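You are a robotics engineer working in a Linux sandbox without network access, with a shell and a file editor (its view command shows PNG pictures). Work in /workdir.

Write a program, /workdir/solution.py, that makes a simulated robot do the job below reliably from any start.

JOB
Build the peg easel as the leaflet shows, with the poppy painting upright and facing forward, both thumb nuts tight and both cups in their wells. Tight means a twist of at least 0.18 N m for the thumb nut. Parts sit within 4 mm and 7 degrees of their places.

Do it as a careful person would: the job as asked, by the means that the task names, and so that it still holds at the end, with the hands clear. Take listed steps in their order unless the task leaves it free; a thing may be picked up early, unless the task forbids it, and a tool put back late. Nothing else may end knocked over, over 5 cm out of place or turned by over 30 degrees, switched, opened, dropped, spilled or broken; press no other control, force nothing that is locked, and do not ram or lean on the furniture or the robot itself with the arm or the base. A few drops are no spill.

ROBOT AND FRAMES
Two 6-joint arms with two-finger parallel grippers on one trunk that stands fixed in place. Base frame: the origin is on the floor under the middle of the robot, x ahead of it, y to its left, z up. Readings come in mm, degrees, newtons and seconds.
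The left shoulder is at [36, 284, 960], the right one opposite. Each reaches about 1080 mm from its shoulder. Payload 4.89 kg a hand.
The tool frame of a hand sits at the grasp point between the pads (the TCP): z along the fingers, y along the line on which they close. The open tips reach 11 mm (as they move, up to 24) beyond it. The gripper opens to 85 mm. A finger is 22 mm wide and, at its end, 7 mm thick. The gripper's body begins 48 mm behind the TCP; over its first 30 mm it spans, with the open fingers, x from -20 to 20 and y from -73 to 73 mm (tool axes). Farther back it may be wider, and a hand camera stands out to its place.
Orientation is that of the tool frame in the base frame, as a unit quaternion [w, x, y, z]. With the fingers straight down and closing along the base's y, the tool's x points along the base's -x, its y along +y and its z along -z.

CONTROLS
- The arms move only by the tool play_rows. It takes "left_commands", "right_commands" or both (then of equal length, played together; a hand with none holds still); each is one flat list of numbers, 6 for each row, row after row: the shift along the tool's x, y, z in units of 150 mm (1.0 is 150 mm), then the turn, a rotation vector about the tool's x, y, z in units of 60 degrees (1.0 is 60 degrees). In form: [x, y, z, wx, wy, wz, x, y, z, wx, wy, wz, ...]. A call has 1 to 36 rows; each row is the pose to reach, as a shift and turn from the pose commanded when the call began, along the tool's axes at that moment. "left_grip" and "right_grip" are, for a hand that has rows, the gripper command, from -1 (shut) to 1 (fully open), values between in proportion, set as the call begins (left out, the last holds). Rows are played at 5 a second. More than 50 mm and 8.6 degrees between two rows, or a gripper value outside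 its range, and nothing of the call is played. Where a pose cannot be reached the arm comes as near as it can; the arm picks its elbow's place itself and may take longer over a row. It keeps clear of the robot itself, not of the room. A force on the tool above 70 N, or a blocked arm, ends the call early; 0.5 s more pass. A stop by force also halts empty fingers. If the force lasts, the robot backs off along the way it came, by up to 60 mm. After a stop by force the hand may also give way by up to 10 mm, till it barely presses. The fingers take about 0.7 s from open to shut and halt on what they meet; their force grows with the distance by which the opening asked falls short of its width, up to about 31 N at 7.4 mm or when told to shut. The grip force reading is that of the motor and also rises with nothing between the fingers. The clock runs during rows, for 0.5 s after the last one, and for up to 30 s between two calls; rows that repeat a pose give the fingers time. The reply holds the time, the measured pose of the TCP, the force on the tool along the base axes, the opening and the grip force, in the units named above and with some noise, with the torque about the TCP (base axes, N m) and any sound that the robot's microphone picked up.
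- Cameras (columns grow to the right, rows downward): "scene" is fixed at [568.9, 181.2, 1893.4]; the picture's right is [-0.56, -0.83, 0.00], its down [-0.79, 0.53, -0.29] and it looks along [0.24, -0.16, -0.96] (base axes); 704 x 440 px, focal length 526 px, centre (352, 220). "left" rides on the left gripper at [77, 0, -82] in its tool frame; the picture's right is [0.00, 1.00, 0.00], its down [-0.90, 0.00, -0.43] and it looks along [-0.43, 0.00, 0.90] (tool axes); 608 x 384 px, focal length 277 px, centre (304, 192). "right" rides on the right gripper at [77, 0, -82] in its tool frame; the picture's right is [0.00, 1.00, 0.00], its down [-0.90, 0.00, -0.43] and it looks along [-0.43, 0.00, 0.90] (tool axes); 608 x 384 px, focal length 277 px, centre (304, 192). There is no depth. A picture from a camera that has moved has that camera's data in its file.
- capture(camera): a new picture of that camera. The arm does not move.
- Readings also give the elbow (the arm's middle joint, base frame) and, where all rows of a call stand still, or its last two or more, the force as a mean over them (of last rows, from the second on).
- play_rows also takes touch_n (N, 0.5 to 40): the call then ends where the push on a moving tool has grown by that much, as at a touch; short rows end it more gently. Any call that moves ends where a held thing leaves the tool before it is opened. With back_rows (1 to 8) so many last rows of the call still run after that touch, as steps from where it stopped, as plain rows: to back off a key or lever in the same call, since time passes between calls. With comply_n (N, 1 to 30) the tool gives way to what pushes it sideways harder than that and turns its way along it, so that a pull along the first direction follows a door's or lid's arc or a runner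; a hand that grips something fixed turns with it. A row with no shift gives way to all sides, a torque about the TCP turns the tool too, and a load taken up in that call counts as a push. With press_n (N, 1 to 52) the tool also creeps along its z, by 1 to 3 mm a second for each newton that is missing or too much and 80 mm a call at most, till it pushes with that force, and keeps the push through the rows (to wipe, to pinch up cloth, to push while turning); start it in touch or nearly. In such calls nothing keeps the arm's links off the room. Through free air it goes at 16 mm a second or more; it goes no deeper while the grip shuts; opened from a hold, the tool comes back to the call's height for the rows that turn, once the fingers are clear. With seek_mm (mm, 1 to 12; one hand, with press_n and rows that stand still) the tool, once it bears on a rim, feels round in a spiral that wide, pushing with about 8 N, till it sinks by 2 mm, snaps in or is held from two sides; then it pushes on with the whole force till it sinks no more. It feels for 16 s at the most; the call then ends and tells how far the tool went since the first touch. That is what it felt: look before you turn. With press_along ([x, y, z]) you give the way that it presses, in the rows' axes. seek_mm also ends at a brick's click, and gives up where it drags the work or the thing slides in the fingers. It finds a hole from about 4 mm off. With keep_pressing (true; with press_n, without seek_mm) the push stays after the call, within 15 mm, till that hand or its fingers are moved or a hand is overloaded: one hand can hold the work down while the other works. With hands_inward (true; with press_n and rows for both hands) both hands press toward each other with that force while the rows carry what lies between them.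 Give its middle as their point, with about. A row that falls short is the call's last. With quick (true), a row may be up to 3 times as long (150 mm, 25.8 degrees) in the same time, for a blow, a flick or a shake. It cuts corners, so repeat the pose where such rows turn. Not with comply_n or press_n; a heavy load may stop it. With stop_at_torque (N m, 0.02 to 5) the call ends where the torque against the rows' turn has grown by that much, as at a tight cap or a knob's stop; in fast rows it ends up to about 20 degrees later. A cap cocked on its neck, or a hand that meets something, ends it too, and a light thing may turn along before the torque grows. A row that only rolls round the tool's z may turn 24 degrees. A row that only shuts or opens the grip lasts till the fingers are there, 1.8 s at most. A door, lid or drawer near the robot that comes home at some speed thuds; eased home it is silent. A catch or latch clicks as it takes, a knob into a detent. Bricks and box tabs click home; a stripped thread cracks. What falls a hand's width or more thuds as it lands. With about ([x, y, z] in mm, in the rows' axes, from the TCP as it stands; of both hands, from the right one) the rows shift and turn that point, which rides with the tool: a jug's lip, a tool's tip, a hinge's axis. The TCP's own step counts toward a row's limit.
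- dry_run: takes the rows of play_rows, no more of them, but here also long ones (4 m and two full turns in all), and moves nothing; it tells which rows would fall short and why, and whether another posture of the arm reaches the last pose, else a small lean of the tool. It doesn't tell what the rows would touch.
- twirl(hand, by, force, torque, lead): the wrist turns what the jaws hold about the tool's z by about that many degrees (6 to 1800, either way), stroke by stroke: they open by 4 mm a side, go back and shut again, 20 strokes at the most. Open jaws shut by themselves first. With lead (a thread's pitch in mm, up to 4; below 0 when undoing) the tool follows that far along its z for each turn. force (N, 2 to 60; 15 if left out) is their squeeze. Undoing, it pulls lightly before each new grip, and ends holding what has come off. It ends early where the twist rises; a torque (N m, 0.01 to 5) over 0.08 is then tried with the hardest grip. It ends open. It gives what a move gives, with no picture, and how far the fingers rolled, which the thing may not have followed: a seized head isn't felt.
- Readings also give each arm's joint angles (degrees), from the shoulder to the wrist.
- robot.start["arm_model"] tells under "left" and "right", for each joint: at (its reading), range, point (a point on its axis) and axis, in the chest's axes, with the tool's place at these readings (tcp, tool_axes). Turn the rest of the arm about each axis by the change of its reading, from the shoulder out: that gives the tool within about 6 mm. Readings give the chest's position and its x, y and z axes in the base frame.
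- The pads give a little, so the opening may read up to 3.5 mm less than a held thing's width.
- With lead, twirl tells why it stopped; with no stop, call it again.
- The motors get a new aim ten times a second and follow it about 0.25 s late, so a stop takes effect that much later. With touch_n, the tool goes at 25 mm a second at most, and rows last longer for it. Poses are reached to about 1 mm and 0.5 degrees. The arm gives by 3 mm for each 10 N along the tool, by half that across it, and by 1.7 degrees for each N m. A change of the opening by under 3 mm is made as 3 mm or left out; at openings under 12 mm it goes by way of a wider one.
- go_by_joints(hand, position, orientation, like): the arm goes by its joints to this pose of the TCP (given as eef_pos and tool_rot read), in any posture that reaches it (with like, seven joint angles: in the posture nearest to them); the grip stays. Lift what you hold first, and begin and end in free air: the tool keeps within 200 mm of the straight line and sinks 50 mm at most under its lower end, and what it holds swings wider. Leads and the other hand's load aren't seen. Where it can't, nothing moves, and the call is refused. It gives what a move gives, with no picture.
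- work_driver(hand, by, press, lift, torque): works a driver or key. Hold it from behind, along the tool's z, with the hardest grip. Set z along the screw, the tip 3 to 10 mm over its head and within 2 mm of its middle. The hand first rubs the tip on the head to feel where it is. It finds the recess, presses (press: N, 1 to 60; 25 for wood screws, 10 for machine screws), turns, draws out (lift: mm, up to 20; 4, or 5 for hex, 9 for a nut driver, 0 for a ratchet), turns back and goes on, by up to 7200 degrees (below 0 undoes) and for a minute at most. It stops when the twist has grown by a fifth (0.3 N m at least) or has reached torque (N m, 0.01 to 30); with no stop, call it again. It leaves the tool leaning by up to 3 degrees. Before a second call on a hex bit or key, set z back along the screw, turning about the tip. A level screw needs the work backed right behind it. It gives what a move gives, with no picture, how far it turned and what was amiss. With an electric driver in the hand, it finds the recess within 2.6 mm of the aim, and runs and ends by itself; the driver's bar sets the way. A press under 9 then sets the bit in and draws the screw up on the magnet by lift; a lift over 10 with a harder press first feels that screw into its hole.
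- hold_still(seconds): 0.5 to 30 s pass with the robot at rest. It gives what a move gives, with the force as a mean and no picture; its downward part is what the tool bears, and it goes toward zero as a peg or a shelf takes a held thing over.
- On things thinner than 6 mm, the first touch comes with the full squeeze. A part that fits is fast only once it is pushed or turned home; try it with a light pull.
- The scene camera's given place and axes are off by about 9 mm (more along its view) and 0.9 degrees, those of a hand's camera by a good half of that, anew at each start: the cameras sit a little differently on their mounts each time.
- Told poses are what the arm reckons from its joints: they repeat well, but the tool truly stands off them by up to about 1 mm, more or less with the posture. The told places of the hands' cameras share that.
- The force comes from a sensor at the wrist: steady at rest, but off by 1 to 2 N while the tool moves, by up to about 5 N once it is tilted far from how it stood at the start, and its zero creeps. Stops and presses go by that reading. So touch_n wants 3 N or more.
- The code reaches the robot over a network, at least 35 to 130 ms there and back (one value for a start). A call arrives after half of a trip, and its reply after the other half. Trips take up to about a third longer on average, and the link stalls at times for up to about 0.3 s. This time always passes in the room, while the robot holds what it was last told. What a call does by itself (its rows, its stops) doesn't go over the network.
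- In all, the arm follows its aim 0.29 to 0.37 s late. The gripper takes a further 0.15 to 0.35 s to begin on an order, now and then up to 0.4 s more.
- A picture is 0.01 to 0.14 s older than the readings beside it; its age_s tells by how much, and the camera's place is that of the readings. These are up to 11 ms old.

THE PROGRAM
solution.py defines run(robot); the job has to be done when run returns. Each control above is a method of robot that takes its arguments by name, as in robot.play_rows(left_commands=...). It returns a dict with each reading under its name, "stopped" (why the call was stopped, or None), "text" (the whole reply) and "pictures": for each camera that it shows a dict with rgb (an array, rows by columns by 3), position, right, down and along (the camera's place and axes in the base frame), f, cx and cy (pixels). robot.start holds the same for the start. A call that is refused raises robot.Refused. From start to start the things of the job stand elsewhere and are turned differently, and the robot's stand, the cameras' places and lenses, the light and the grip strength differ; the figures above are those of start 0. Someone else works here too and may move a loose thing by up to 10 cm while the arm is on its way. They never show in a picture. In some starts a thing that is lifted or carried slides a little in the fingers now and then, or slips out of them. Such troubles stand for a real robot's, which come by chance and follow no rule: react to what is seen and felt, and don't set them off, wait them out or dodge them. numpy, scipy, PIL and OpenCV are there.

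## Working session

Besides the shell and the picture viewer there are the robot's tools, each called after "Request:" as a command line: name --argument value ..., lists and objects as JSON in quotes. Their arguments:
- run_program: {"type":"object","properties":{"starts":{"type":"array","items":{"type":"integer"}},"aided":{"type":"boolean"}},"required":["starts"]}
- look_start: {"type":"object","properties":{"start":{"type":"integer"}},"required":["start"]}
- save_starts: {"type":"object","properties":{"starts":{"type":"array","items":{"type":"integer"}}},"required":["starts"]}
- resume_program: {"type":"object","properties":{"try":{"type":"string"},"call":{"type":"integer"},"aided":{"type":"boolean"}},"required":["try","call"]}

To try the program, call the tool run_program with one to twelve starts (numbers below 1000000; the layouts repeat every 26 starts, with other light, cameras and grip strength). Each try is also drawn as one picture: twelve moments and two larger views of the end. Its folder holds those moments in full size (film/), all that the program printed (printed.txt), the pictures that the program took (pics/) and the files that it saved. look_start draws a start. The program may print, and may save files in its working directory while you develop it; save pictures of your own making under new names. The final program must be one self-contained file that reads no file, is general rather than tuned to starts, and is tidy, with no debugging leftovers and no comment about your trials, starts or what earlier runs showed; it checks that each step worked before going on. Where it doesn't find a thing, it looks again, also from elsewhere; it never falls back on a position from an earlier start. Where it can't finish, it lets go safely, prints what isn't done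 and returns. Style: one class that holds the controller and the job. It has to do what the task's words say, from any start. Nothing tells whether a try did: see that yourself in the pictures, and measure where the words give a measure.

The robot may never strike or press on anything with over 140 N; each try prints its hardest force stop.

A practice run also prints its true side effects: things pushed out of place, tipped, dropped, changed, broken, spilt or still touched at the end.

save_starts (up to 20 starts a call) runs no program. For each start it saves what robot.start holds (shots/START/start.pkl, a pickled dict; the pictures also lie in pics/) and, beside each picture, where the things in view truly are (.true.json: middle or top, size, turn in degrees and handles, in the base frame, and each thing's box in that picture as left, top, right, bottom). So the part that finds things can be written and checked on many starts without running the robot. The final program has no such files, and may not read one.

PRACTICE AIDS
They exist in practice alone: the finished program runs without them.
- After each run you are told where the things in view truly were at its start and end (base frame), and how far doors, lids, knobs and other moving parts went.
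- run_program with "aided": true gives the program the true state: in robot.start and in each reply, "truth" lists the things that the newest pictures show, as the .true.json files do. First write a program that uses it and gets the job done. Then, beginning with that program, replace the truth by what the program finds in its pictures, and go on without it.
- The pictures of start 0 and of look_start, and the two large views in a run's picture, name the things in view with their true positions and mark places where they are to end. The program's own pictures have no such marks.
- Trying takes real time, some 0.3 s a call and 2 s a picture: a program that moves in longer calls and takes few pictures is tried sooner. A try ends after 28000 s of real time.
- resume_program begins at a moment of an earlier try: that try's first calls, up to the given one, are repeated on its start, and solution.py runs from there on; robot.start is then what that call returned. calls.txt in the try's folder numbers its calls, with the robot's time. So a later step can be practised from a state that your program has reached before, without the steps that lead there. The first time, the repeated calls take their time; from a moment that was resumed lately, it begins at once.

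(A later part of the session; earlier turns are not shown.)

```bash
cd /workdir; cat src/40_find.py src/50_look.py
```

```text
    # ------------------------------------------------------------ finding things

    def new_thing(self, model, pose):
        return Record(model=model, pose=pose, grip=None, seat=None)

    def all_of(self, model):
        return [thing for thing in self.things if thing.model is model]

    def middle(self, thing):
        return carry(self.where(thing), thing.model.middle)

    def from_above(self, picture, name, grid, height):
        """A layer of a picture as seen from straight above at this height, and how well it is seen."""
        lens = self.lens(picture)
        points = np.dstack([*grid, np.full(grid[0].shape, height)])
        pixels, depth = project(picture, lens, points)
        size = np.array(picture.rgb.shape[1::-1])
        u, v = np.int32(np.clip(pixels, 0, size - 1)).transpose(2, 0, 1)
        known = (depth > 30) & ((pixels > 2) & (pixels < size - 3)).all(-1) & (self.layer(picture, "fingers")[v, u] == 0)
        weight = known * np.clip((lens[2, 3] - height) / length(points - lens[:3, 3]) - 0.45, 0, 0.4)
        return sample(cv2.GaussianBlur(self.layer(picture, name), (0, 0), 0.8), pixels), np.float32(weight)

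    def grid(self, window, cell):
        (x0, y0), (x1, y1) = window
        return np.meshgrid(np.arange(x0, x1, cell), np.arange(y0, y1, cell), indexing="ij")

    def slopes_from_above(self, pictures, colour, grid, height):
        """The mean direction of the edges at a height; doubled angles for colours of no fixed contrast."""
        total, weights = 0, 0.15
        for picture in pictures:
            image, weight = self.from_above(picture, colour, grid, height)
            slope = np.gradient(cv2.GaussianBlur(image, (0, 0), 0.7))
            slope = slope[0] + 1j * slope[1]
            if colour == "metal":
                slope = np.gradient(slope)
                slope = 4 * (1j * slope[1] + slope[0]) * -1
                slope = slope * (cv2.Laplacian(cv2.GaussianBlur(image, (0, 0), 1.0), cv2.CV_32F) < 0)
            slope /= np.abs(slope) + 10
            total = total + {"metal": slope, "canvas": slope ** 2}.get(colour, -slope) * weight
            weights = weights + weight
        return np.complex64(total / weights)

    def outline_guesses(self, model, rest, pictures, window, count):
        """Poses at which a model's outline from above suits the pictures."""
        cell = 2.0 if model.round else 3.0
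        pad = int(model.radius / cell) + 3
        grid = self.grid(np.array(window) + [[-pad * cell], [pad * cell]], cell)
        points, _, out, kinds = outline(model, carry(inverse(rest), [0, 0, 9000]), 1e5)
        points, out = carry(rest, points), unit(out @ rest[:3, :3].T * [1, 1, 0])
        keep = (kinds > 0) & (length(out) > 0.5) & (points[:, 2] > 3)
        keep &= (kinds == 2) | (np.arange(len(kinds)) % 3 == 0) | model.round
        if model is CUP and (kinds == 2).any():
            keep = kinds == 2
        spots, normals = (a[keep, 0] + 1j * a[keep, 1] for a in (points, out))
        floor = self.table.height + (0 if model is BASE or model is BOARD else 4)
        levels = floor + 8 * np.round(points[keep, 2] / 8 + 0.01)
        slopes = {level: self.slopes_from_above(pictures, model.colour, grid, level) for level in set(levels)}
        rows, columns = np.array(grid[0].shape) - 2 * pad
        power = 2 if model.colour in ("metal", "canvas") else 1
        found = []
        for yaw in range(0, 360, 3 if not model.round else 360 if abs(rest[2, 2]) > 0.99 else 15):
            rotation = np.exp(1j * np.radians(yaw))
            score = np.zeros((rows, columns), np.complex64)
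            for spot, normal, level in zip(spots * rotation / cell, (normals * rotation) ** -power, levels):
                i, j = round(spot.real) + pad, round(spot.imag) + pad
                score += slopes[level][i:i + rows, j:j + columns] * np.complex64(normal)
            score = np.ascontiguousarray(score.real)
            cells = np.argwhere(score >= cv2.dilate(score, np.ones((7, 7), np.uint8)))
            for i, j in cells[np.argsort(-score[tuple(cells.T)])[:4 * count]]:
                found.append((score[i, j], grid[0][i + pad, j + pad], grid[1][i + pad, j + pad], yaw))
        chosen = []
        for _, x, y, yaw in sorted(found, reverse=True)[:60 * count]:
            pose = shift(x, y, floor) @ turn("z", yaw) @ rest
            same = [c for c in chosen if length(carry(c, model.middle) - carry(pose, model.middle)) < 15]
            if len(chosen) < count and len(same) < 3 and all(apart(pose, c)[1] > 50 for c in same):
                if not self.crowded(self.new_thing(model, pose)):
                    chosen.append(pose)
        return chosen

    def rays(self, pictures, thing):
        """For each picture, its eye, points around a thing and how much of the thing's colour shows there."""
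        model = thing.model
        disc = np.indices((27, 27, 1)).reshape(3, -1).T / 13 - [1, 1, 0]
        disc = disc[length(disc) <= 1] * (model.radius + 5)
        rays = []
        for picture in pictures:
            lens, middle = self.lens(picture), carry(self.pose_in(picture, thing), model.middle)
            points = carry(frame(middle, middle - lens[:3, 3], lens[:3, 1]), disc)
            points = points[self.in_sight(picture, points, thing, border=1)]
            if len(points) > 40 and length(middle - lens[:3, 3]) < 460:
                tints = sample(self.layer(picture, model.colour), project(picture, lens, points[None])[0])[0]
                rays.append((picture, lens[:3, 3], points, np.clip(tints, 0, 1)))
        return rays

    def overlap(self, rays, thing):
        """How well a thing's silhouettes and its colour cover each other, from 0 to 1."""
        eyes, ends, tints = [np.zeros((0, 3))], [np.zeros((0, 3))], [[]]
        for picture, eye, points, tint in rays:
            back = inverse(self.pose_in(picture, thing))
            eyes.append(np.tile(carry(back, eye), (len(points), 1)))
            ends.append(carry(back, 2 * points - eye))
            tints.append(tint)
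        eyes, ends, tints = (np.concatenate(part) for part in (eyes, ends, tints))
        covered = np.any([hidden(ends, eyes, place, half + 0.5, True) for place, half in thing.model.rods], axis=0)
        return (covered * tints).sum() / (np.maximum(covered, tints).sum() + 10)

    def spot_guesses(self, model, pictures, window, count):
        """Poses at which a small coloured part covers spots of its colour."""
        grid, votes = self.grid(window, 3.0), []
        heights = self.table.height + np.array([12, 33])
        for height in heights:
            views = [self.from_above(picture, model.colour, grid, height) for picture in pictures]
            vote = sum(image * weight for image, weight in views) / (0.2 + sum(weight for _, weight in views))
            votes.append(cv2.GaussianBlur(vote, (0, 0), 1.8))
        score = np.max(votes, axis=0)
        cells = np.argwhere((score >= cv2.dilate(score, np.ones((15, 15), np.uint8))) & (score > 0.06))
        axes = [turn("z", a) @ turn("y", b) for b, step in ((0, 360), (180, 360), (90, 20), (45, 30), (135, 45))
                for a in range(0, 360, step)]
        heart = np.average([place[:3, 3] for place, _ in model.rods], 0, [h[0] ** 1.3 * h[2] for _, h in model.rods])
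        poses = []
        for i, j in cells[np.argsort(-score[tuple(cells.T)])[:count]]:
            centre = np.array([grid[0][i, j], grid[1][i, j], heights[np.argmax([vote[i, j] for vote in votes])]])
            for _ in range(3):
                lines = [(tint @ points / tint.sum(), eye, tint.sum()) for _, eye, points, tint
                         in self.rays(pictures, self.new_thing(model, shift(*centre - model.middle))) if tint.sum() > 5]
                across = [weight * (np.eye(3) - np.outer(*[unit(spot - eye)] * 2)) for spot, eye, weight in lines]
                centre = centre + np.linalg.solve(sum(across) + np.eye(3), sum(
                    (a @ (line[0] - centre) for a, line in zip(across, lines)), np.zeros(3)))
            rays = self.rays(pictures, self.new_thing(model, shift(*centre - model.middle)))
            tries = [self.new_thing(model, shift(*centre) @ axis @ shift(*-heart)) for axis in axes]
            for thing in sorted(tries, key=lambda t: -self.overlap(rays, t))[:4]:
                best = self.overlap(rays, thing)
                for size in np.linspace(1, 0.2, 60 if best > 0.3 else 0):
                    step = twist(self.random.normal(size=6) * size * [1.5, 1.5, 1.5, 8, 8, 0])
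                    other = self.new_thing(model, thing.pose @ shift(*model.middle) @ step @ shift(*-model.middle))
                    share = self.overlap(rays, other)
                    if share > best:
                        best, thing = share, other
                if best > 0.3:
                    poses.append(thing.pose)
        return poses

    def crowded(self, thing):
        """Whether a thing would lie inside another one."""
        points = carry(thing.pose, 0.8 * thing.model.cloud + 0.2 * thing.model.middle)
        others = [t for t in self.things if t is not thing and (t.model is BOARD) == (thing.model is BOARD)]
        if any(t.model is thing.model and length(self.middle(t) - self.middle(thing)) < 13 for t in others):
            return True
        depth = np.min([distances(points, self.where(t) @ place, half, is_rod)
                        for t in others for place, half, is_rod in t.model.solids] + [np.ones(len(points))], axis=0)
        return (depth < 0).mean() > 0.3 or depth.min() < -6

    def colours_at(self, pictures, thing, points):
        """The colours of those points of a thing that the pictures show."""
        colours = [np.zeros((0, 3))]
        for picture in pictures:
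            pose, lens = self.pose_in(picture, thing), self.lens(picture)
            world = carry(pose, points)
            seen = self.in_sight(picture, world, thing)
            seen &= ~np.any([hidden(points, carry(inverse(pose), lens[:3, 3]), *s) for s in thing.model.solids], axis=0)
            if seen.any():
                colours.append(sample(self.layer(picture, "colours"), project(picture, lens, world[None, seen])[0])[0])
        return np.vstack(colours)

    def likeness(self, pictures, thing):
        """How well the pictures bear out a thing's pose, from 0 to 1, by its edges and its colours."""
        model = thing.model
        share = self.agreement(pictures, thing)[0]
        if model is PAINTING:
            meadow, sky = ([[x, -8, z] for x in range(-75, 76, 15) for z in zs] for zs in ((25, 35), (90, 110)))
            meadow, sky = (self.colours_at(pictures, thing, np.array(p, float)) @ w
                           for p, w in ((meadow, [0, 1, -1.35]), (sky, [-1.04, 0, 1])))
            return share * (1 + (np.r_[meadow, sky] > 0).sum()) / (1 + len(meadow) + len(sky))
        if model is CUP:
            r, g, b = self.colours_at(pictures, thing, ring(10, 8)[0] + 30 * UP).T + 4
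            return share * min(((r < 1.3 * b).sum() + 0.5) / (0.6 * len(r) + 1), 1)
        if model.round:
            return 0.4 * share + 0.6 * self.overlap(self.rays(pictures, thing), thing)
        return share

    def settle(self, pictures, thing, rough=False):
        """Fits the pose of a thing that rests somewhere, and tells its likeness."""
        lean = 20 if thing.model.round else 0.05 if thing.model is BASE or thing.model is BOARD else 3
        rise = 0.5 if thing.model is BASE or thing.model is BOARD else 4
        self.fit(pictures, [self.freedom(thing, [6, 6, rise, lean, lean, max(lean, 4)])],
                 (5, 4, 3, 2, 1.5) if rough else (3, 2, 1.5), slack=5 if rough else 0)
        return self.likeness(pictures, thing)

    def search(self, model, pictures, window, rests, count=5):
        """Candidates for things of a model, with their likeness, the best first."""
        if model.colour in ("red", "brass"):
            poses = self.spot_guesses(model, pictures, window, count)
        else:
            poses = [pose for rest in rests for pose in self.outline_guesses(model, rest, pictures, window, count)]
        things = [self.new_thing(model, pose) for pose in poses]
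        found = [(self.settle(pictures, thing, rough=model.colour not in ("red", "brass")), thing) for thing in things]
        lowest = [carry(thing.pose, model.cloud)[:, 2].min() - self.table.height for _, thing in found]
        return sorted((f for f, low in zip(found, lowest) if low > -4), key=lambda f: -f[0])

    # ------------------------------------------------------------ looking

    def survey(self, jitter):
        """Pictures of the whole table from both hands."""
        views = [(800, 440, 330, -10, 8), (840, 280, 300, -80, 5), (830, 40, 320, -70, -12),
                 (810, 60, 320, 0, 0), (820, 90, 290, 100, 8), (800, 300, 320, 70, 12)]
        pictures = []
        for side, sign in SIDES.items():
            if self.held[side]:
                continue
            self.park(OTHER[side])
            for view in views:
                x, y, distance, yaw, pitch = view + jitter * self.random.normal(size=5) * [30, 40, 15, 15, 5]
                pose = turn("z", yaw * sign) @ turn("y", pitch) @ DOWN
                pose = shift(*[x, y * sign, self.table.height] - carry(pose @ LENS, [0, -36, distance + 10])) @ pose
                if self.route(side, pose):
                    self.travel(side, pose, gap=85)
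                    pictures.append(self.capture(side))
        return pictures

    def calibrate(self, pictures, things, reaches, slack=0):
        """Fits how the cameras sit on the hands together with the poses of things."""
        unknowns = [self.unknown(self.mount, side, [5, 5, 6, 0.6, 0.6, 0.6]) for side in SIDES]
        for thing in things:
            flat = thing.model is BASE or thing.model is BOARD
            unknowns.append(self.freedom(thing, [10, 10, 0.05, 0.05, 0.05, 5] if flat else [3, 3, 2, 2, 2, 2]))
        self.fit(pictures, unknowns, reaches, slack)

    def take_stock(self):
        """Finds the table's edge and every part, looking again from other places for what is missing."""
        window, pictures = ((600, -560), (1060, 600)), []
        for attempt in range(3):
            pictures += self.survey(jitter=attempt > 0)
            for pose in self.outline_guesses(BASE, BASE.rests[0], pictures, window, 3) if not self.base else ():
                base, self.mount = self.new_thing(BASE, pose), {side: EYE for side in SIDES}
                self.calibrate(pictures, [base], (4, 4, 3, 2, 1.5, 1.5), slack=14)
                if self.likeness(pictures, base) > BASE.enough:
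                    self.base, self.things = base, [base]
                    break
            for model, count in STOCK if self.base else ():
                if len(self.all_of(model)) < count:
                    rests = model.rests if attempt or model is CUP else model.rests[:1]
                    for likeness, thing in self.search(model, pictures, window, rests, 3 + 2 * count):
                        if likeness > model.enough and len(self.all_of(model)) < count and not self.crowded(thing):
                            self.things.append(thing)
            missing = [model.name for model, count in STOCK if len(self.all_of(model)) < count]
            if not missing:
                break
        else:
            raise Setback("not found: " + ", ".join(missing))
        self.calibrate(pictures, [t for t in self.things if t.model.colour in ("wood", "board")], (2, 1.5))
        self.things.append(self.new_thing(RACK, self.all_of(PAINTING)[0].pose))
        boards = np.mean([board.pose[0, 3] for board in self.all_of(BOARD)])
        grid = self.grid(((boards - 290, -500), (boards - 165, 500)), 2.0)
        edges = self.slopes_from_above(pictures, "canvas", grid, self.table.height).real.mean(1)
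        self.table.near, self.table.far = grid[0][np.argmax(edges), 0], boards + 170

    def vantage(self, side, points, distance, slants, taken=(), without=None):
        """A tool pose within easy reach that shows the points well, from another side than the eyes taken."""
        centre, other = points.mean(0), self.other_arm(side)
        balls = self.body(OTHER[side], self.aim[OTHER[side]], self.gap(OTHER[side]))
        things = [(t.model, self.where(t)) for t in self.things if t is not without]
        poses, costs = [], []
        for slant in slants:
            for azimuth in range(0, 360, 20):
                ray = shift(*centre) @ turn("z", azimuth) @ turn("y", 180 - slant)
                eye = carry(ray, [0, 0, -distance])
                cost = 5 * (1 - self.unblocked(eye, points, balls, things).mean())
                cost += sum(max(0, 1 - angle(eye - centre, before - centre) / 60) for before in taken) * 4
                for roll in range(0, 360, 30):
                    poses.append(ray @ turn("z", roll) @ shift(0, 0.12 * distance, -distance) @ inverse(LENS))
                    costs.append(cost)
        joints, spare = self.solve_joints(side, poses)
        effort = length((joints - self.solve_joints(side, self.aim[side])[0]) * [1, 1, 0.6, 0.6, 0.6, 0.3])
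        order = [k for k in np.argsort(costs + effort / 80) if spare[k] > 10]
        clear = (poses[k] for k in order if self.free_room(side, poses[k], other, 85) > 14)
        return next((pose for pose in islice(clear, 6) if self.route(side, pose)), None)

    def look_at(self, side, points, distance, count, slants=(20, 35), without=None):
        """Up to count pictures of the points from different sides."""
        pictures = []
        for _ in range(count):
            taken = [picture.told[:3, 3] for picture in pictures]
            pose = self.vantage(side, points, distance, slants, taken, without)
            if pose is None and self.park(OTHER[side]):
                pose = self.vantage(side, points, distance, slants, taken, without)
            if pose is not None:
                self.travel(side, pose, gap=85)
                pictures.append(self.capture(side))
        return pictures

    def loose(self):
        return [t for t in self.things if t.seat is None and t.model.grasps
                and not any(t is held for held in self.held.values())]

    def is_gone(self, pictures, thing):
        """Whether the pictures show a thing's place well, and the thing is not there."""
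        shown = sum(self.in_sight(p, carry(thing.pose, thing.model.cloud), thing).mean() for p in pictures
                    if length(p.told[:3, 3] - self.middle(thing)) < 380)
        if shown < 1.3 or self.likeness(pictures, thing) > 0.8 * thing.model.enough:
            return False
        before = thing.pose
        if self.settle(pictures, thing, rough=True) > thing.model.enough:
            return False
        thing.pose = before
        return True

    def free_hand(self, thing):
        """The empty hand that is nearest to a thing."""
        return max((side for side in SIDES if not self.held[side]), key=lambda s: SIDES[s] * (self.middle(thing)[1] - 1))

    def find_again(self, thing):
        """Looks for a thing that is not where it was: first around that place, then all over the table."""
        model, centre = thing.model, np.r_[self.middle(thing)[:2], self.table.height + 10]
        family = self.family(thing)
        side = self.free_hand(thing)
        around = centre + np.vstack([ring(70, 8)[0], ring(130, 8)[0]])
        pictures = []
        for reach in (150, 1000, 1000):
            if reach < 1000:
                pictures += self.look_at(side, around, 330 if len(family) == 1 else 470, 3, (10, 25), thing)
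            else:
                pictures += self.survey(jitter=len(pictures) > 3)
            window = np.clip([centre[:2] - reach, centre[:2] + reach], [self.table.near, -620], [self.table.far + 90, 620])
            everything, self.things = self.things, [t for t in self.things if not any(t is f for f in family)]
            found = [t for likeness, t in self.search(model, pictures, window, model.rests)
                     if likeness > model.enough and not self.crowded(t)]
            self.things = everything
            if found:
                thing.pose = found[0].pose
                return
        raise Setback(f"the {model.name} cannot be found")

    def inspect(self, thing, side):
        """Measures a loose thing from close by, and follows up whatever is seen to have been moved."""
        model = thing.model
        for _ in range(3):
            pictures = self.look_at(side, carry(thing.pose, model.cloud[::3]), 165 + 0.7 * model.radius,
                                    3 if model.round else 2, without=thing)
            others = [t for t in self.loose() if t is not thing and self.is_gone(pictures, t)]
            best = self.settle(pictures, thing, rough=True)
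            if model.round and best < 0.8:
                window = self.middle(thing)[:2] + [[-30, -30], [30, 30]]
                everything, self.things = self.things, [t for t in self.things if t is not thing]
                for likeness, other in self.search(model, pictures, window, model.rests, 2):
                    if likeness > best and not self.crowded(other):
                        best, thing.pose = likeness, other.pose
                self.things = everything
            for other in others + [thing] * int(best < model.enough):
                self.find_again(other)
            if best >= model.enough and not others:
                return pictures
        raise Setback(f"the {model.name} cannot be made out")
```

```bash
cd /workdir; cat src/60_plan.py src/70_hand.py
```

```text
    # ------------------------------------------------------------ choosing grasps

    def strain(self, side, poses, gap, without=(), load=None):
        """The cost of the tool passing through poses: low with room and reach to spare, infinite without."""
        joints, spare = self.solve_joints(side, poses)
        if spare.min() < 3 or np.abs(np.diff(joints, axis=0)).max() > 60:
            return np.inf
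        least = 40.0
        for pose in poses:
            balls = self.body(side, pose, gap, load)
            balls[:, 3] += 4 * (balls[:, 3] > 12)
            least = min(least, self.room(balls, without, ground=6))
            if least < 1.2:
                return np.inf
        return 8 / least + 20 / (spare.min() + 5) + np.abs(joints[:, 5]).max() / 400

    def pick_options(self, side, thing, pose):
        """For each grasp that can take the thing at pose: its cost, the thing's pose as a twin, and the opening."""
        options, family = {}, self.family(thing)
        for index, grasp in enumerate(thing.model.grasps):
            tools = [(pose @ twin, pose @ twin @ grasp.pose) for twin in thing.model.twins]
            tools = [pair for pair in tools if pair[1][2, 2] < -0.5 and abs(pair[1][2, 1]) < 0.8]
            for place, tool in tools:
                path = [tool, tool @ shift(z=-20), tool @ shift(z=-60), shift(z=40) @ tool]
                for margin, extra in ((14, 0.0), (7, 1.0)):
                    cost = extra + 2 * (1 + tool[2, 2]) + 2 * abs(tool[2, 1]) + grasp.cost
                    if cost < options.get(index, [np.inf])[0]:
                        cost += self.strain(side, path, grasp.width + margin, family[:1])
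                        if cost < options.get(index, [np.inf])[0]:
                            options[index] = (cost, place, grasp.width + margin)
        return options

    def seat_of(self, task, twin, height=0.0):
        """A part's pose on the base, height mm short of its seat, as the uprights that take it really stand."""
        pose = shift(*-height * task.way) @ task.seat @ twin
        hosts = [t for t in self.all_of(UPRIGHT) if t.seat is not None and np.sign(t.seat[0, 3]) in task.hosts]
        if not hosts:
            return pose
        top = UPRIGHT.cloud[UPRIGHT.cloud[:, 2] > 170]
        meant, real = (np.vstack([carry(getattr(t, key), top) for t in hosts]) for key in ("meant", "seat"))
        rotation = Rotation.align_vectors(real - real.mean(0), meant - meant.mean(0))[0]
        return shift(*real.mean(0)) @ spin(rotation.as_rotvec(degrees=True)) @ shift(*-meant.mean(0)) @ pose

    def approach(self, task, twin, grip, height):
        """The tool pose that holds a part height mm short of its seat."""
        return self.base.pose @ self.seat_of(task, twin, height) @ inverse(grip)

    def stop_short(self, task, grip, width):
        """How far from its seat a part comes to a stop: a nut at its thread, a peg where the fingertips would touch."""
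        if task.model is not PEG:
            return THREAD_LENGTH * (task.model is NUT)
        corners = carry(inverse(grip), [[x, 0, tip(width)] for x in (-11, 11)])
        return max(0.0, 2 - corners[:, 2].min())

    def seat_option(self, side, thing, task, grip, width):
        """The cost of mounting a part that is held with this grip, and the twin of its seat that is easiest."""
        short = self.stop_short(task, grip, width)
        heights = np.linspace(short * (task.model is PEG), task.entry + 25, 3 + int(task.entry / 40))
        best = (np.inf, None)
        if short > 13 or task.model is NUT and angle(grip[:3, 2], -UP) > 8:
            return best
        for twin in task.model.twins:
            path = [self.approach(task, twin, grip, height) for height in heights]
            if path[0][2, 2] < 0.1:
                cost = self.strain(side, [path[0] @ shift(z=-45)] + path, width + 10, [thing])
                best = min(best, (cost, twin), key=lambda option: option[0])
        return best

    def seat_costs(self, thing, task):
        return {side: [self.seat_option(side, thing, task, inverse(grasp.pose), grasp.width)[0]
                       for grasp in thing.model.grasps] for side in SIDES}

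    def choose(self, thing, pose, follow_costs):
        """The cheapest way to take a thing at pose, given what each grasp costs afterwards; None if there is none."""
        plans = [Record(cost=cost + follow_costs[side][index], side=side, grasp=thing.model.grasps[index], pose=place,
                        opening=opening)
                 for side in SIDES if min(follow_costs[side]) < np.inf
                 for index, (cost, place, opening) in self.pick_options(side, thing, pose).items()]
        return min((plan for plan in plans if plan.cost < np.inf), key=lambda plan: plan.cost, default=None)

    def free_places(self, thing):
        """Poses in which a thing would lie flat and clear of everything else, the roomiest first."""
        model, places = thing.model, []
        for x, y in np.dstack(self.grid(((self.table.near + 45, -480), (self.table.near + 300, 480)), 30)).reshape(-1, 2):
            for yaw in range(0, 360, 360 if model is NUT or model is CUP else 45):
                pose = shift(x, y, self.table.height) @ turn("z", yaw) @ model.rests[0]
                points = carry(pose, model.cloud[::2]) * [1, 1, 0] + (self.table.height + 3) * UP
                over = np.min([np.max(np.abs(carry(inverse(board.pose), points)[:, :2]) - [150, 130], axis=1)
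                               for board in self.all_of(BOARD)], axis=0)
                if points[:, 0].min() > self.table.near + 25 and (over.min() > 6 or over.max() < -6):
                    pose = shift(z=BOARD_THICKNESS * (over.max() < 0)) @ pose
                    points = carry(pose, model.cloud[::2])
                    room = self.room(np.c_[points, 0 * points[:, 0]] + [0, 0, 4, 0], [thing], ground=10)
                    if room > 12:
                        places.append((length([x - self.table.near - 100, 0.3 * y]) / 10 - room, len(places), pose))
        return [place[2] for place in sorted(places)]

    def choose_detour(self, thing, seat_costs):
        """A way to take a thing and a place to lay it from which it can be mounted; None if there is none."""
        now = {side: self.pick_options(side, thing, thing.pose) for side in SIDES}
        for place in self.free_places(thing)[:60] if any(now.values()) else ():
            there = {side: self.pick_options(side, thing, place) if now[side] else {} for side in SIDES}
            costs = {side: [there[side].get(k, [np.inf])[0] for k in range(len(thing.model.grasps))] for side in SIDES}
            if any(set(now[side]) & set(there[side]) for side in SIDES) and self.choose(thing, place, seat_costs):
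                plan = self.choose(thing, thing.pose, costs)
                plan.place = next(option[1] for k, option in there[plan.side].items()
                                  if thing.model.grasps[k] is plan.grasp)
                return plan
        return None

    def choose_carry(self, goal):
        """A hand, a grasp and a low way by which the base gets to goal; None if there is none."""
        base, plans = self.base, []
        family = self.family(base)
        points = carry(inverse(base.pose), self.cloud(base))
        rotation = untwist(inverse(base.pose) @ goal)[5]
        ways = []
        for yaw in (rotation, rotation - 360 * np.sign(rotation))[:1 + (abs(rotation) > 150)]:
            for lift, early in product((14, 28, 48), (1, 0.5, 2)):
                steps = np.linspace(0, 1, 6 + int(abs(yaw) / 8))
                way = [shift(*(goal - base.pose)[:3, 3] * t ** early + lift * UP) @ base.pose @ turn("z", yaw * t)
                       for t in steps]
                if min(self.room(np.c_[carry(pose, points), 0 * points[:, 0]], family) for pose in way) > 6:
                    ways.append(way + [goal])
                    break
        for side, way in product(SIDES, ways):
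            for index, (cost, _, opening) in self.pick_options(side, base, base.pose).items():
                grasp = BASE.grasps[index]
                path = [pose @ grasp.pose for pose in way] + [goal @ grasp.pose @ shift(z=-60)]
                start, base.pose = base.pose, goal
                cost += self.strain(side, path[-3:], opening, family[:1])
                base.pose = start
                cost += self.strain(side, path, opening, family)
                plans.append(Record(cost=cost, side=side, grasp=grasp, pose=base.pose, opening=opening, way=way))
        return min((plan for plan in plans if plan.cost < np.inf), key=lambda plan: plan.cost, default=None)

    # ------------------------------------------------------------ taking and setting down

    def still_holds(self, side):
        return bool(self.held[side]) and -6 < self.gap(side) - self.held[side].width < 4

    def check_hold(self, side):
        if not self.still_holds(side):
            raise Setback(f"the {self.held[side].model.name} has left the fingers")

    def fit_grip(self, side, pictures):
        """Fits how a thing sits in the fingers. The hand's own picture, the first, hardly tells its depth."""
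        thing = self.held[side]
        start, tries = thing.grip, []
        centre = np.array([0, 0, 12])
        ray = frame(centre, centre - LENS[:3, 3], [0, 1, 0])
        depths = (0, 3, -3, 6, -6) if len(pictures) > 1 else (0,)
        for attempt in range(len(depths) + 12):
            if attempt < len(depths):
                slide = shift(z=depths[attempt])
            elif max(tries)[0] < thing.model.enough:
                slide = twist(self.random.normal(size=6) * [4, 0, 3 * (len(pictures) > 1), 0, 8, 0])
            else:
                break
            thing.grip = ray @ slide @ inverse(ray) @ start
            depth = 2 if len(pictures) > 1 or not thing.model.round else 0.15
            unknown = self.freedom(thing, [3, 0.4, depth, 0.7, 5 if depth > 1 else 1.5, 0.7], ray)
            self.fit(pictures, [unknown], (5, 3, 2, 1.5), slack=8 * (len(pictures) == 1))
            tries.append((self.likeness(pictures, thing), attempt, thing.grip))
        likeness, _, thing.grip = max(tries)
        thing.pose = self.aim[side] @ thing.grip
        return likeness

    def measure_grip(self, side):
        self.check_hold(side)
        return self.fit_grip(side, [self.capture(side)])

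    def grasp(self, thing, plan, pictures):
        """Closes the fingers on a loose thing, after a last look that it is still there."""
        side, grasp = plan.side, plan.grasp
        thing.pose = plan.pose
        self.travel(side, plan.pose @ grasp.pose @ shift(z=-60), gap=plan.opening)
        picture = self.capture(side)
        self.settle(pictures + [picture], thing)
        if self.likeness([picture], thing) < 0.6 * thing.model.enough:
            raise Setback(f"the {thing.model.name} is no longer where it was")
        tool = self.where(thing) @ grasp.pose
        self.line(side, tool @ shift(z=-26))
        if self.line(side, tool, step=5, touch_n=6) and apart(self.tool(side), tool)[0] > 2.5:
            self.line(side, tool @ shift(z=-60))
            raise Setback(f"the fingers met something on their way to the {thing.model.name}")
        self.set_gap(side, 0)
        thing.grip, thing.width, self.held[side] = inverse(grasp.pose), grasp.width, thing
        if not self.still_holds(side):
            self.draw_back(side, plan.opening)
            raise Setback(f"the fingers missed the {thing.model.name}")
        thing.pose, thing.seat = self.aim[side] @ thing.grip, None

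    def take(self, thing, plan, pictures):
        self.grasp(thing, plan, pictures)
        self.line(plan.side, shift(z=40) @ self.aim[plan.side], step=12)
        self.measure_grip(plan.side)

    def draw_back(self, side, opening):
        """Opens the fingers and draws them back."""
        self.held[side] = None
        if self.gap(side) < opening - 3:
            self.play(side, [self.aim[side]] * 5, min(opening, 85))
        for back in (50, 30):
            if self.solve_joints(side, self.aim[side] @ shift(z=-back))[1] > 0:
                self.line(side, self.aim[side] @ shift(z=-back), step=12)
                break

    def set_down(self, side, place):
        """Lowers what a hand holds onto place till it touches, and lets go."""
        thing = self.held[side]
        self.line(side, shift(z=6) @ place @ inverse(thing.grip), step=12)
        self.line(side, shift(z=-3) @ place @ inverse(thing.grip), step=2, touch_n=4)
        self.draw_back(side, thing.width + 12)
        thing.pose = place

    def move_base(self, goal):
        """Lifts the base a little and carries it to goal."""
        base = self.base
        for _ in range(5):
            pictures = self.inspect(base, self.free_hand(base))
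            distance, turned = apart(base.pose, goal)
            if distance < 10 and turned < 4:
                return
            plan = self.choose_carry(goal)
            if plan is None:
                raise Setback("the base cannot be carried to its place")
            self.park(OTHER[plan.side])
            self.grasp(base, plan, pictures)
            for pose in plan.way[:1]:
                self.line(plan.side, pose @ plan.grasp.pose, step=8)
            if self.play(plan.side, [pose @ plan.grasp.pose for pose in plan.way[1:-1]]):
                raise Setback("the base was stopped on its way")
            self.set_down(plan.side, goal)
        raise Setback("the base does not stay at its place")

    def lay_down(self, side, place):
        thing = self.held[side]
        self.travel(side, shift(z=40) @ place @ inverse(thing.grip))
        self.measure_grip(side)
        self.set_down(side, place)

    def put_away(self, side):
        """Lays what a hand holds at a free place."""
        thing = self.held[side]
        for place in self.free_places(thing)[:150]:
            for twin in thing.model.twins:
                tool = place @ twin @ inverse(thing.grip)
                path = [tool, tool @ shift(z=-50), shift(z=40) @ tool]
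                if self.strain(side, path, thing.width + 12, [thing]) < np.inf:
                    return self.lay_down(side, place @ twin)
        raise Setback(f"there is no place to lay the {thing.model.name}")

    def fetch(self, task):
        """Takes a part for task in a grasp that can mount it, laying it down anew first if need be; gives the hand."""
        for _ in range(4):
            things = [t for t in self.loose() if t.model is task.model]
            costs = self.seat_costs(things[0], task)
            plans = [self.choose(t, t.pose, costs) for t in things]
            thing, plan = min(zip(things, plans), key=lambda pair: pair[1].cost if pair[1] else np.inf)
            pictures = self.inspect(thing, plan.side if plan else self.free_hand(thing))
            costs = self.seat_costs(thing, task)
            plan = self.choose(thing, thing.pose, costs)
            if plan:
                self.take(thing, plan, pictures)
                return plan.side
            plan = self.choose_detour(thing, costs)
            if plan is None:
                raise Setback(f"no grasp can take the {thing.model.name}")
            self.take(thing, plan, pictures)
            self.lay_down(plan.side, plan.place)
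        raise Setback(f"the {task.model.name} cannot be brought into a fit grasp")
```

```bash
cd /workdir; cat src/75_mount.py src/80_job.py
```

```text
    # ------------------------------------------------------------ mounting

    def fit_easel(self, pictures, part=None):
        """Fits the base, its uprights and a held or just mounted part to pictures; the first one sets the frame."""
        base = self.base
        base.pose = frame(np.r_[base.pose[:2, 3], self.table.height], UP, base.pose[:3, 1] * [1, 1, 0])
        unknowns = [self.freedom(base, [3, 3, 0.7, 0.2, 0.2, 1.5])]
        for picture in pictures:
            picture.error = EYE
        unknowns += [self.unknown(vars(p), "error", [1.2, 1.2, 1.2, 0.15, 0.15, 0.15]) for p in pictures[1:]]
        for upright in self.all_of(UPRIGHT):
            if upright.seat is not None and upright is not part:
                upright.seat = upright.meant
                unknowns.append(self.freedom(upright, [0.1, 0.1, 0.4, 0.3, 0.4, 0.3],
                                             upright.seat @ shift(z=SOCKET_DEPTH / 2)))
        if part:
            unknowns.append(self.freedom(part, [2, 0.4, 2, 0.7, 3, 0.7] if part.seat is None else [1, 1, 3, 1, 1, 1]))
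        self.fit(pictures, unknowns, (5, 3, 2, 1.5, 1.2))

    def observe(self, side, earlier=(), afresh=True):
        """Looks with both hands at the easel and at the part in the hand of side."""
        self.check_hold(side)
        thing = self.held[side]
        pictures = [self.capture(side), self.capture(OTHER[side])]
        if self.in_sight(pictures[1], self.cloud(thing), thing).mean() < 0.05:
            pictures.pop()
        pictures += earlier
        if afresh:
            self.fit_easel(pictures)
            if self.agreement(pictures, self.base)[0] < 0.55:
                self.fit(pictures, [self.freedom(self.base, [8, 8, 0.1, 0.1, 0.1, 4])], (4, 3, 2), slack=14)
            self.fit_grip(side, pictures)
        self.fit_easel(pictures, thing)
        share, points = self.agreement(pictures, self.base)
        if points > 40 and share < 0.55:
            raise Setback("the easel is not where it was")
        return pictures

    def watch(self, side, task, height, earlier=()):
        """Brings the free hand's camera to where it will see a held part meet its place; tells whether it could."""
        thing, other = self.held[side], OTHER[side]
        aim, self.aim[side] = self.aim[side], self.approach(task, task.twin, thing.grip, height)
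        thing.pose = self.aim[side] @ thing.grip
        points = np.vstack([carry(thing.pose, ring(15, 8)[0] + mouth - 2 * UP) for mouth in task.mouths])
        eyes = [carry(self.aim[side], LENS[:3, 3])] + [picture.told[:3, 3] for picture in earlier]
        pose = self.vantage(other, points, 160 + 30 * len(task.mouths), task.slants, eyes)
        self.aim[side], thing.pose = aim, aim @ thing.grip
        if pose is None or self.route(other, pose) is None:
            return False
        self.travel(other, pose, gap=85)
        return True

    def way(self, task):
        return self.base.pose[:3, :3] @ task.way

    def offsets(self, task, pose):
        """How far a part at pose is from its seat along its way, and how its mouths stand off that way."""
        off = carry(pose, task.mouths) - carry(self.base.pose @ self.seat_of(task, task.twin), task.mouths)
        heights = -off @ self.way(task)
        return heights.mean(), off + np.outer(heights, self.way(task))

    def height_left(self, side, task):
        return self.offsets(task, self.aim[side] @ self.held[side].grip)[0]

    def run_up(self, side, task, height):
        """The joints lag a little behind their aims, so a part always arrives the way that it is to go on."""
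        poses = [self.approach(task, task.twin, self.held[side].grip, height + h) for h in (8, 8, 6, 4, 2, 0)]
        self.line(side, poses[0], step=10)
        self.play(side, poses)

    def align(self, side, task):
        """Lines a held part up just short of where it fits tightly, by what the cameras show of both."""
        thing, pictures, earlier = self.held[side], [], []
        for attempt in range(6):
            height = (task.tight if attempt else task.entry) + 4
            self.run_up(side, task, height)
            if attempt == 1 and self.watch(side, task, height, pictures[1:]):
                earlier = pictures[1:]
            pictures = self.observe(side, earlier, afresh=attempt < 2)
            misses = self.offsets(task, thing.pose)[1]
            miss = max(length(misses.mean(0)), 0.5 * length(misses).max())
            turned = apart(self.base.pose @ self.seat_of(task, task.twin), thing.pose)[1]
            if attempt and miss < task.play + 0.1 * attempt and turned < 0.7 + 0.1 * attempt:
                break

    def advance(self, side, task, height, force, step=3):
        """Moves a held part on along its way till it is height mm short of its seat or meets this force."""
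        thing = self.held[side]
        aside = self.offsets(task, self.aim[side] @ thing.grip)[1].mean(0)
        self.line(side, shift(*aside) @ self.approach(task, task.twin, thing.grip, height), step=step, touch_n=force)
        self.check_hold(side)
        self.aim[side] = self.tool(side)

    def press(self, side, task, force, **options):
        along = self.aim[side][:3, :3].T @ self.way(task)
        self.play(side, [self.aim[side]] * 4, press_n=force, press_along=along.tolist(), **options)

    def withdraw(self, side, task):
        """Draws a held part off the easel, the way it came."""
        height, misses = self.offsets(task, self.aim[side] @ self.held[side].grip)
        if height < task.entry + 12 and length(misses).max() < 30:
            self.line(side, shift(*self.way(task) * (height - task.entry - 14)) @ self.aim[side], step=6)

    def enter(self, side, task):
        """Gets a lined-up part past its mouth, feeling round if it catches there; tells whether it is in."""
        inside = task.tight - 3.5
        self.advance(side, task, inside - 3, 5, step=1.5)
        self.observe(side)
        if self.height_left(side, task) > inside and task.model is not PEG:
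            self.press(side, task, 8, seek_mm=4)
            self.observe(side)
        return self.height_left(side, task) < inside

    def slide_home(self, side, task):
        """Moves a part that is past its mouth on to its seat."""
        thing = self.held[side]
        short = self.stop_short(task, thing.grip, thing.width)
        for attempt in range(4):
            if task.model is PEG:
                self.advance(side, task, short or -1, 4)
                self.observe(side)
            else:
                self.advance(side, task, short - 3, 6 + 3 * attempt)
            if self.height_left(side, task) < short + 2:
                return
            if task.model is not PEG:
                self.press(side, task, 8 + 3 * attempt, comply_n=2)
                self.observe(side)
                if self.height_left(side, task) < short + 2:
                    return

    def tighten(self, side, task):
        """Runs a nut down its stud till the twist rises to the torque wanted, twice in a row."""
        self.make_way(side, [self.aim[side] @ turn("z", roll) for roll in range(0, 360, 30)])
        self.release(side, task, 0.0)
        stops, rolled = 0, 0.0
        while stops < 2 and rolled < 360 * (THREAD_LENGTH + 2) / THREAD_PITCH:
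            reply = self.call("twirl", hand=side, by=360 if stops else 1080, force=15, torque=NUT_TORQUE, lead=THREAD_PITCH)
            self.aim[side] = self.tool(side)
            turned = reply["fingers rolled"]
            stops = stops + 1 if "twist" in (reply["stopped"] or "") and (turned < 45 or not stops) else 0
            rolled += max(turned, 100)
        task.fast = stops == 2

    def release(self, side, task, height):
        """Books the part in a hand as mounted, height mm short of its seat."""
        thing, self.held[side] = self.held[side], None
        thing.meant, thing.seat = task.seat @ task.twin, self.seat_of(task, task.twin, height)
        task.part = thing

    def bring(self, task):
        """Fetches a part, unless a hand holds it already, and carries it to its place; gives the hand."""
        side = next((s for s in SIDES if self.held[s]), None) or self.fetch(task)
        thing = self.held[side]
        cost, twin = self.seat_option(side, thing, task, thing.grip, thing.width)
        if cost == np.inf:
            raise Setback(f"the {thing.model.name} sits badly in the fingers")
        task.twin = twin
        self.watch(side, task, task.entry + 4)
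        self.travel(side, self.approach(task, twin, thing.grip, task.entry + 25))
        self.measure_grip(side)
        return side

    def take_hold_again(self, task, pictures):
        """Grasps a part that sits on the easel but is not home; gives the hand."""
        thing, plans = task.part, []
        for side, grasp in product(SIDES, thing.model.grasps):
            grip = inverse(grasp.pose)
            cost, twin = self.seat_option(side, thing, task, grip, grasp.width)
            if cost < np.inf:
                plans.append(Record(cost=cost + grasp.cost + self.stop_short(task, grip, grasp.width), side=side, twin=twin,
                                    grasp=grasp, opening=grasp.width + 10, pose=self.where(thing) @ inverse(task.twin) @ twin))
        if not plans:
            raise Setback(f"no grasp can reach the {thing.model.name} on the easel")
        plan = min(plans, key=lambda option: option.cost)
        thing.seat, task.twin = thing.seat @ inverse(task.twin) @ plan.twin, plan.twin
        thing.meant = task.seat @ plan.twin
        self.grasp(thing, plan, pictures)
        task.part = None
        self.watch(plan.side, task, self.height_left(plan.side, task))
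        self.observe(plan.side)
        return plan.side

    def examine(self, task):
        """Looks at a part that was left on the easel and fits how it sits; gives the pictures, or None if it is gone."""
        thing, pictures = task.part, []
        pose = self.where(thing)
        points = carry(pose, thing.model.cloud[::2])
        points = points[self.room_for_eyes(points, thing)]
        for side in sorted(SIDES, key=lambda s: -SIDES[s] * (pose[1, 3] - self.base.pose[1, 3] + 1)):
            pictures += self.look_at(side, points, 180 + 0.7 * thing.model.radius, 2, (35, 55, 70), thing)
            if not pictures:
                continue
            start, tries = thing.seat, []
            self.fit_easel(pictures, thing)
            for height in [None, 0, 4, 8, 13, task.tight, task.entry]:
                if height is not None:
                    thing.seat = self.seat_of(task, task.twin, height)
                    self.fit(pictures, [self.freedom(thing, [2, 2, 3, 2, 2, 2])], (4, 3, 2, 1.5), slack=5)
                tries.append((self.likeness(pictures, thing), len(tries), thing.seat))
            likeness, _, thing.seat = max(tries)
            if likeness > 0.85 * thing.model.enough and self.agreement(pictures, self.base)[0] > 0.55:
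                return pictures
            thing.seat = start
        return None

    def room_for_eyes(self, points, thing):
        """Which points of a mounted part lie outside the other parts."""
        return np.min([distances(points, self.where(t) @ place, half, is_rod) for t in self.family(self.base)
                       if t is not thing for place, half, is_rod in t.model.solids], axis=0) > 0.5

    def is_home(self, task):
        thing = task.part
        height, misses = self.offsets(task, self.where(thing))
        leaning = angle(thing.seat[:3, 2], thing.meant[:3, 2])
        return abs(height) < 2.4 and length(misses).max() < 2.6 and leaning < 6 and (task.fast or task.model is not NUT)

    def install(self, task):
        """Mounts one part and makes sure that it sits."""
        for _ in range(5):
            if task.part:
                pictures = self.examine(task)
                if pictures is None:
                    thing, task.part = task.part, None
                    thing.pose, thing.seat = self.where(thing), None
                    self.lost.append(thing)
                    raise Setback(f"the {task.model.name} is not on the easel")
                if self.is_home(task):
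                    return
                side = self.take_hold_again(task, pictures)
            else:
                side = self.bring(task)
            thing = self.held[side]
            for attempt in range(4):
                height, misses = self.offsets(task, thing.pose)
                if height < task.tight - 3.5 and length(misses).max() < 2.6:
                    break
                if attempt == 3:
                    raise Setback(f"the {thing.model.name} does not go in")
                self.withdraw(side, task)
                self.align(side, task)
                if self.enter(side, task):
                    break
            self.slide_home(side, task)
            if task.model is NUT:
                self.tighten(side, task)
            else:
                self.release(side, task, max(self.height_left(side, task), 0))
            self.draw_back(side, thing.width + 10)
        raise Setback(f"the {task.model.name} does not go home")

    # ------------------------------------------------------------ the job

    def task(self, model, seat, entry, tight=None, play=0.4, mouths=((0, 0, 0),), hosts=(), way=-MAST[:3, 2],
             slants=(45, 60, 72)):
        """A part's seat on the base and how it gets there.

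        The part goes along way; entry and tight tell how far before the seat it first meets the easel and where its
        mouths (points of the part) have to be right within play. hosts are the sides of the uprights that take it.
        """
        return Record(model=model, seat=seat, entry=entry, tight=tight or entry, play=play, hosts=hosts, way=way,
                      mouths=np.array(mouths, float), slants=slants, twin=EYE, part=None, fast=False, done=False)

    def front_tasks(self):
        feet = {sign: MAST @ shift(60 * sign, 0, -SOCKET_DEPTH) for sign in (1, -1)}
        return ([self.task(UPRIGHT, foot, SOCKET_DEPTH) for foot in feet.values()]
                + [self.task(PEG, foot @ shift(0, -8, 56) @ turn("x", 90), 26, mouths=[(0, 0, -26)], hosts=[sign],
                             way=MAST[:3, 1]) for sign, foot in feet.items()])

    def top_tasks(self):
        feet, both, level = MAST @ shift(z=-SOCKET_DEPTH), (-1, 1), (65, 80, 90)

        def pair(y, z):
            return [(-60, y, z), (60, y, z)]

        return ([self.task(LEDGE, feet @ shift(0, -11, 63.5), 206.5, 176.5, 0.5, pair(11, 0), both, slants=level),
                 self.task(PAINTING, feet @ shift(0, -17, 83.5), 15, 10, 0.7, pair(0, 0)),
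                 self.task(HOLDER, feet @ shift(0, -11, 204.5), 65.5, 26.5, 0.6, pair(11, 9), both, slants=level),
                 self.task(RAIL, feet @ shift(z=240), 30, 30, 0.6, pair(0, 0), both, slants=level)]
                + [self.task(NUT, feet @ shift(60 * sign, 0, 256), 14, hosts=[sign], slants=level) for sign in both]
                + [self.task(CUP, shift(45 * sign, -78.5, 20), 10, way=-UP) for sign in both])

    def stand(self, yaw):
        """Where the base is worked on: between the boards, as near to the table's edge as is safe."""
        middle = np.mean([board.pose[1, 3] for board in self.all_of(BOARD)])
        return shift(self.table.near + 118, middle, self.table.height) @ turn("z", yaw)

    def recover(self, task, keep):
        """After a setback: frees the hands, unless keep lets one hold on to its part, and looks where things are."""
        for side in SIDES:
            thing, self.aim[side] = self.held[side], self.tool(side)
            if not thing:
                continue
            if thing is self.base:
                self.set_down(side, frame(np.r_[thing.pose[:2, 3], self.table.height], UP, thing.pose[:3, 1] * [1, 1, 0]))
            elif self.still_holds(side):
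                self.withdraw(side, task)
                if not keep:
                    self.put_away(side)
            else:
                height, misses = self.offsets(task, thing.pose)
                if height < task.entry + 30 and length(misses).max() < 8:
                    self.release(side, task, 0.0)
                else:
                    thing.pose = shift(*thing.pose[:2, 3], self.table.height) @ thing.model.rests[0]
                    self.lost.append(thing)
                self.draw_back(side, thing.width + 12)
        self.inspect(self.base, self.free_hand(self.base))
        while self.lost:
            self.find_again(self.lost[-1])
            self.lost.pop()

    def persist(self, step, task=None):
        """Does a step, and does it again after each setback."""
        for attempt in range(7):
            try:
                if attempt:
                    self.recover(task, keep=attempt % 2)
                return step()
            except Setback as setback:
                print(f"Setback: {setback}.")
        raise Setback("too many setbacks")

    def build(self):
        self.take_stock()
        for yaw, tasks in self.stages:
            self.persist(lambda: self.move_base(self.stand(yaw)))
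            for task in tasks:
                self.persist(lambda: self.install(task), task)
                task.done = True

    def run(self):
        self.stages = [(-90, self.front_tasks()), (90, self.top_tasks())]
        try:
            self.build()
        except Setback as setback:
            print(f"Giving up: {setback}.")
        for side in SIDES:
            self.park(side)
        undone = [task.model.name for _, tasks in self.stages for task in tasks if not task.done]
        print("Not done: " + ", ".join(undone) if undone else "The easel is built.")


def run(robot):
    EaselBuilder(robot).run()
```

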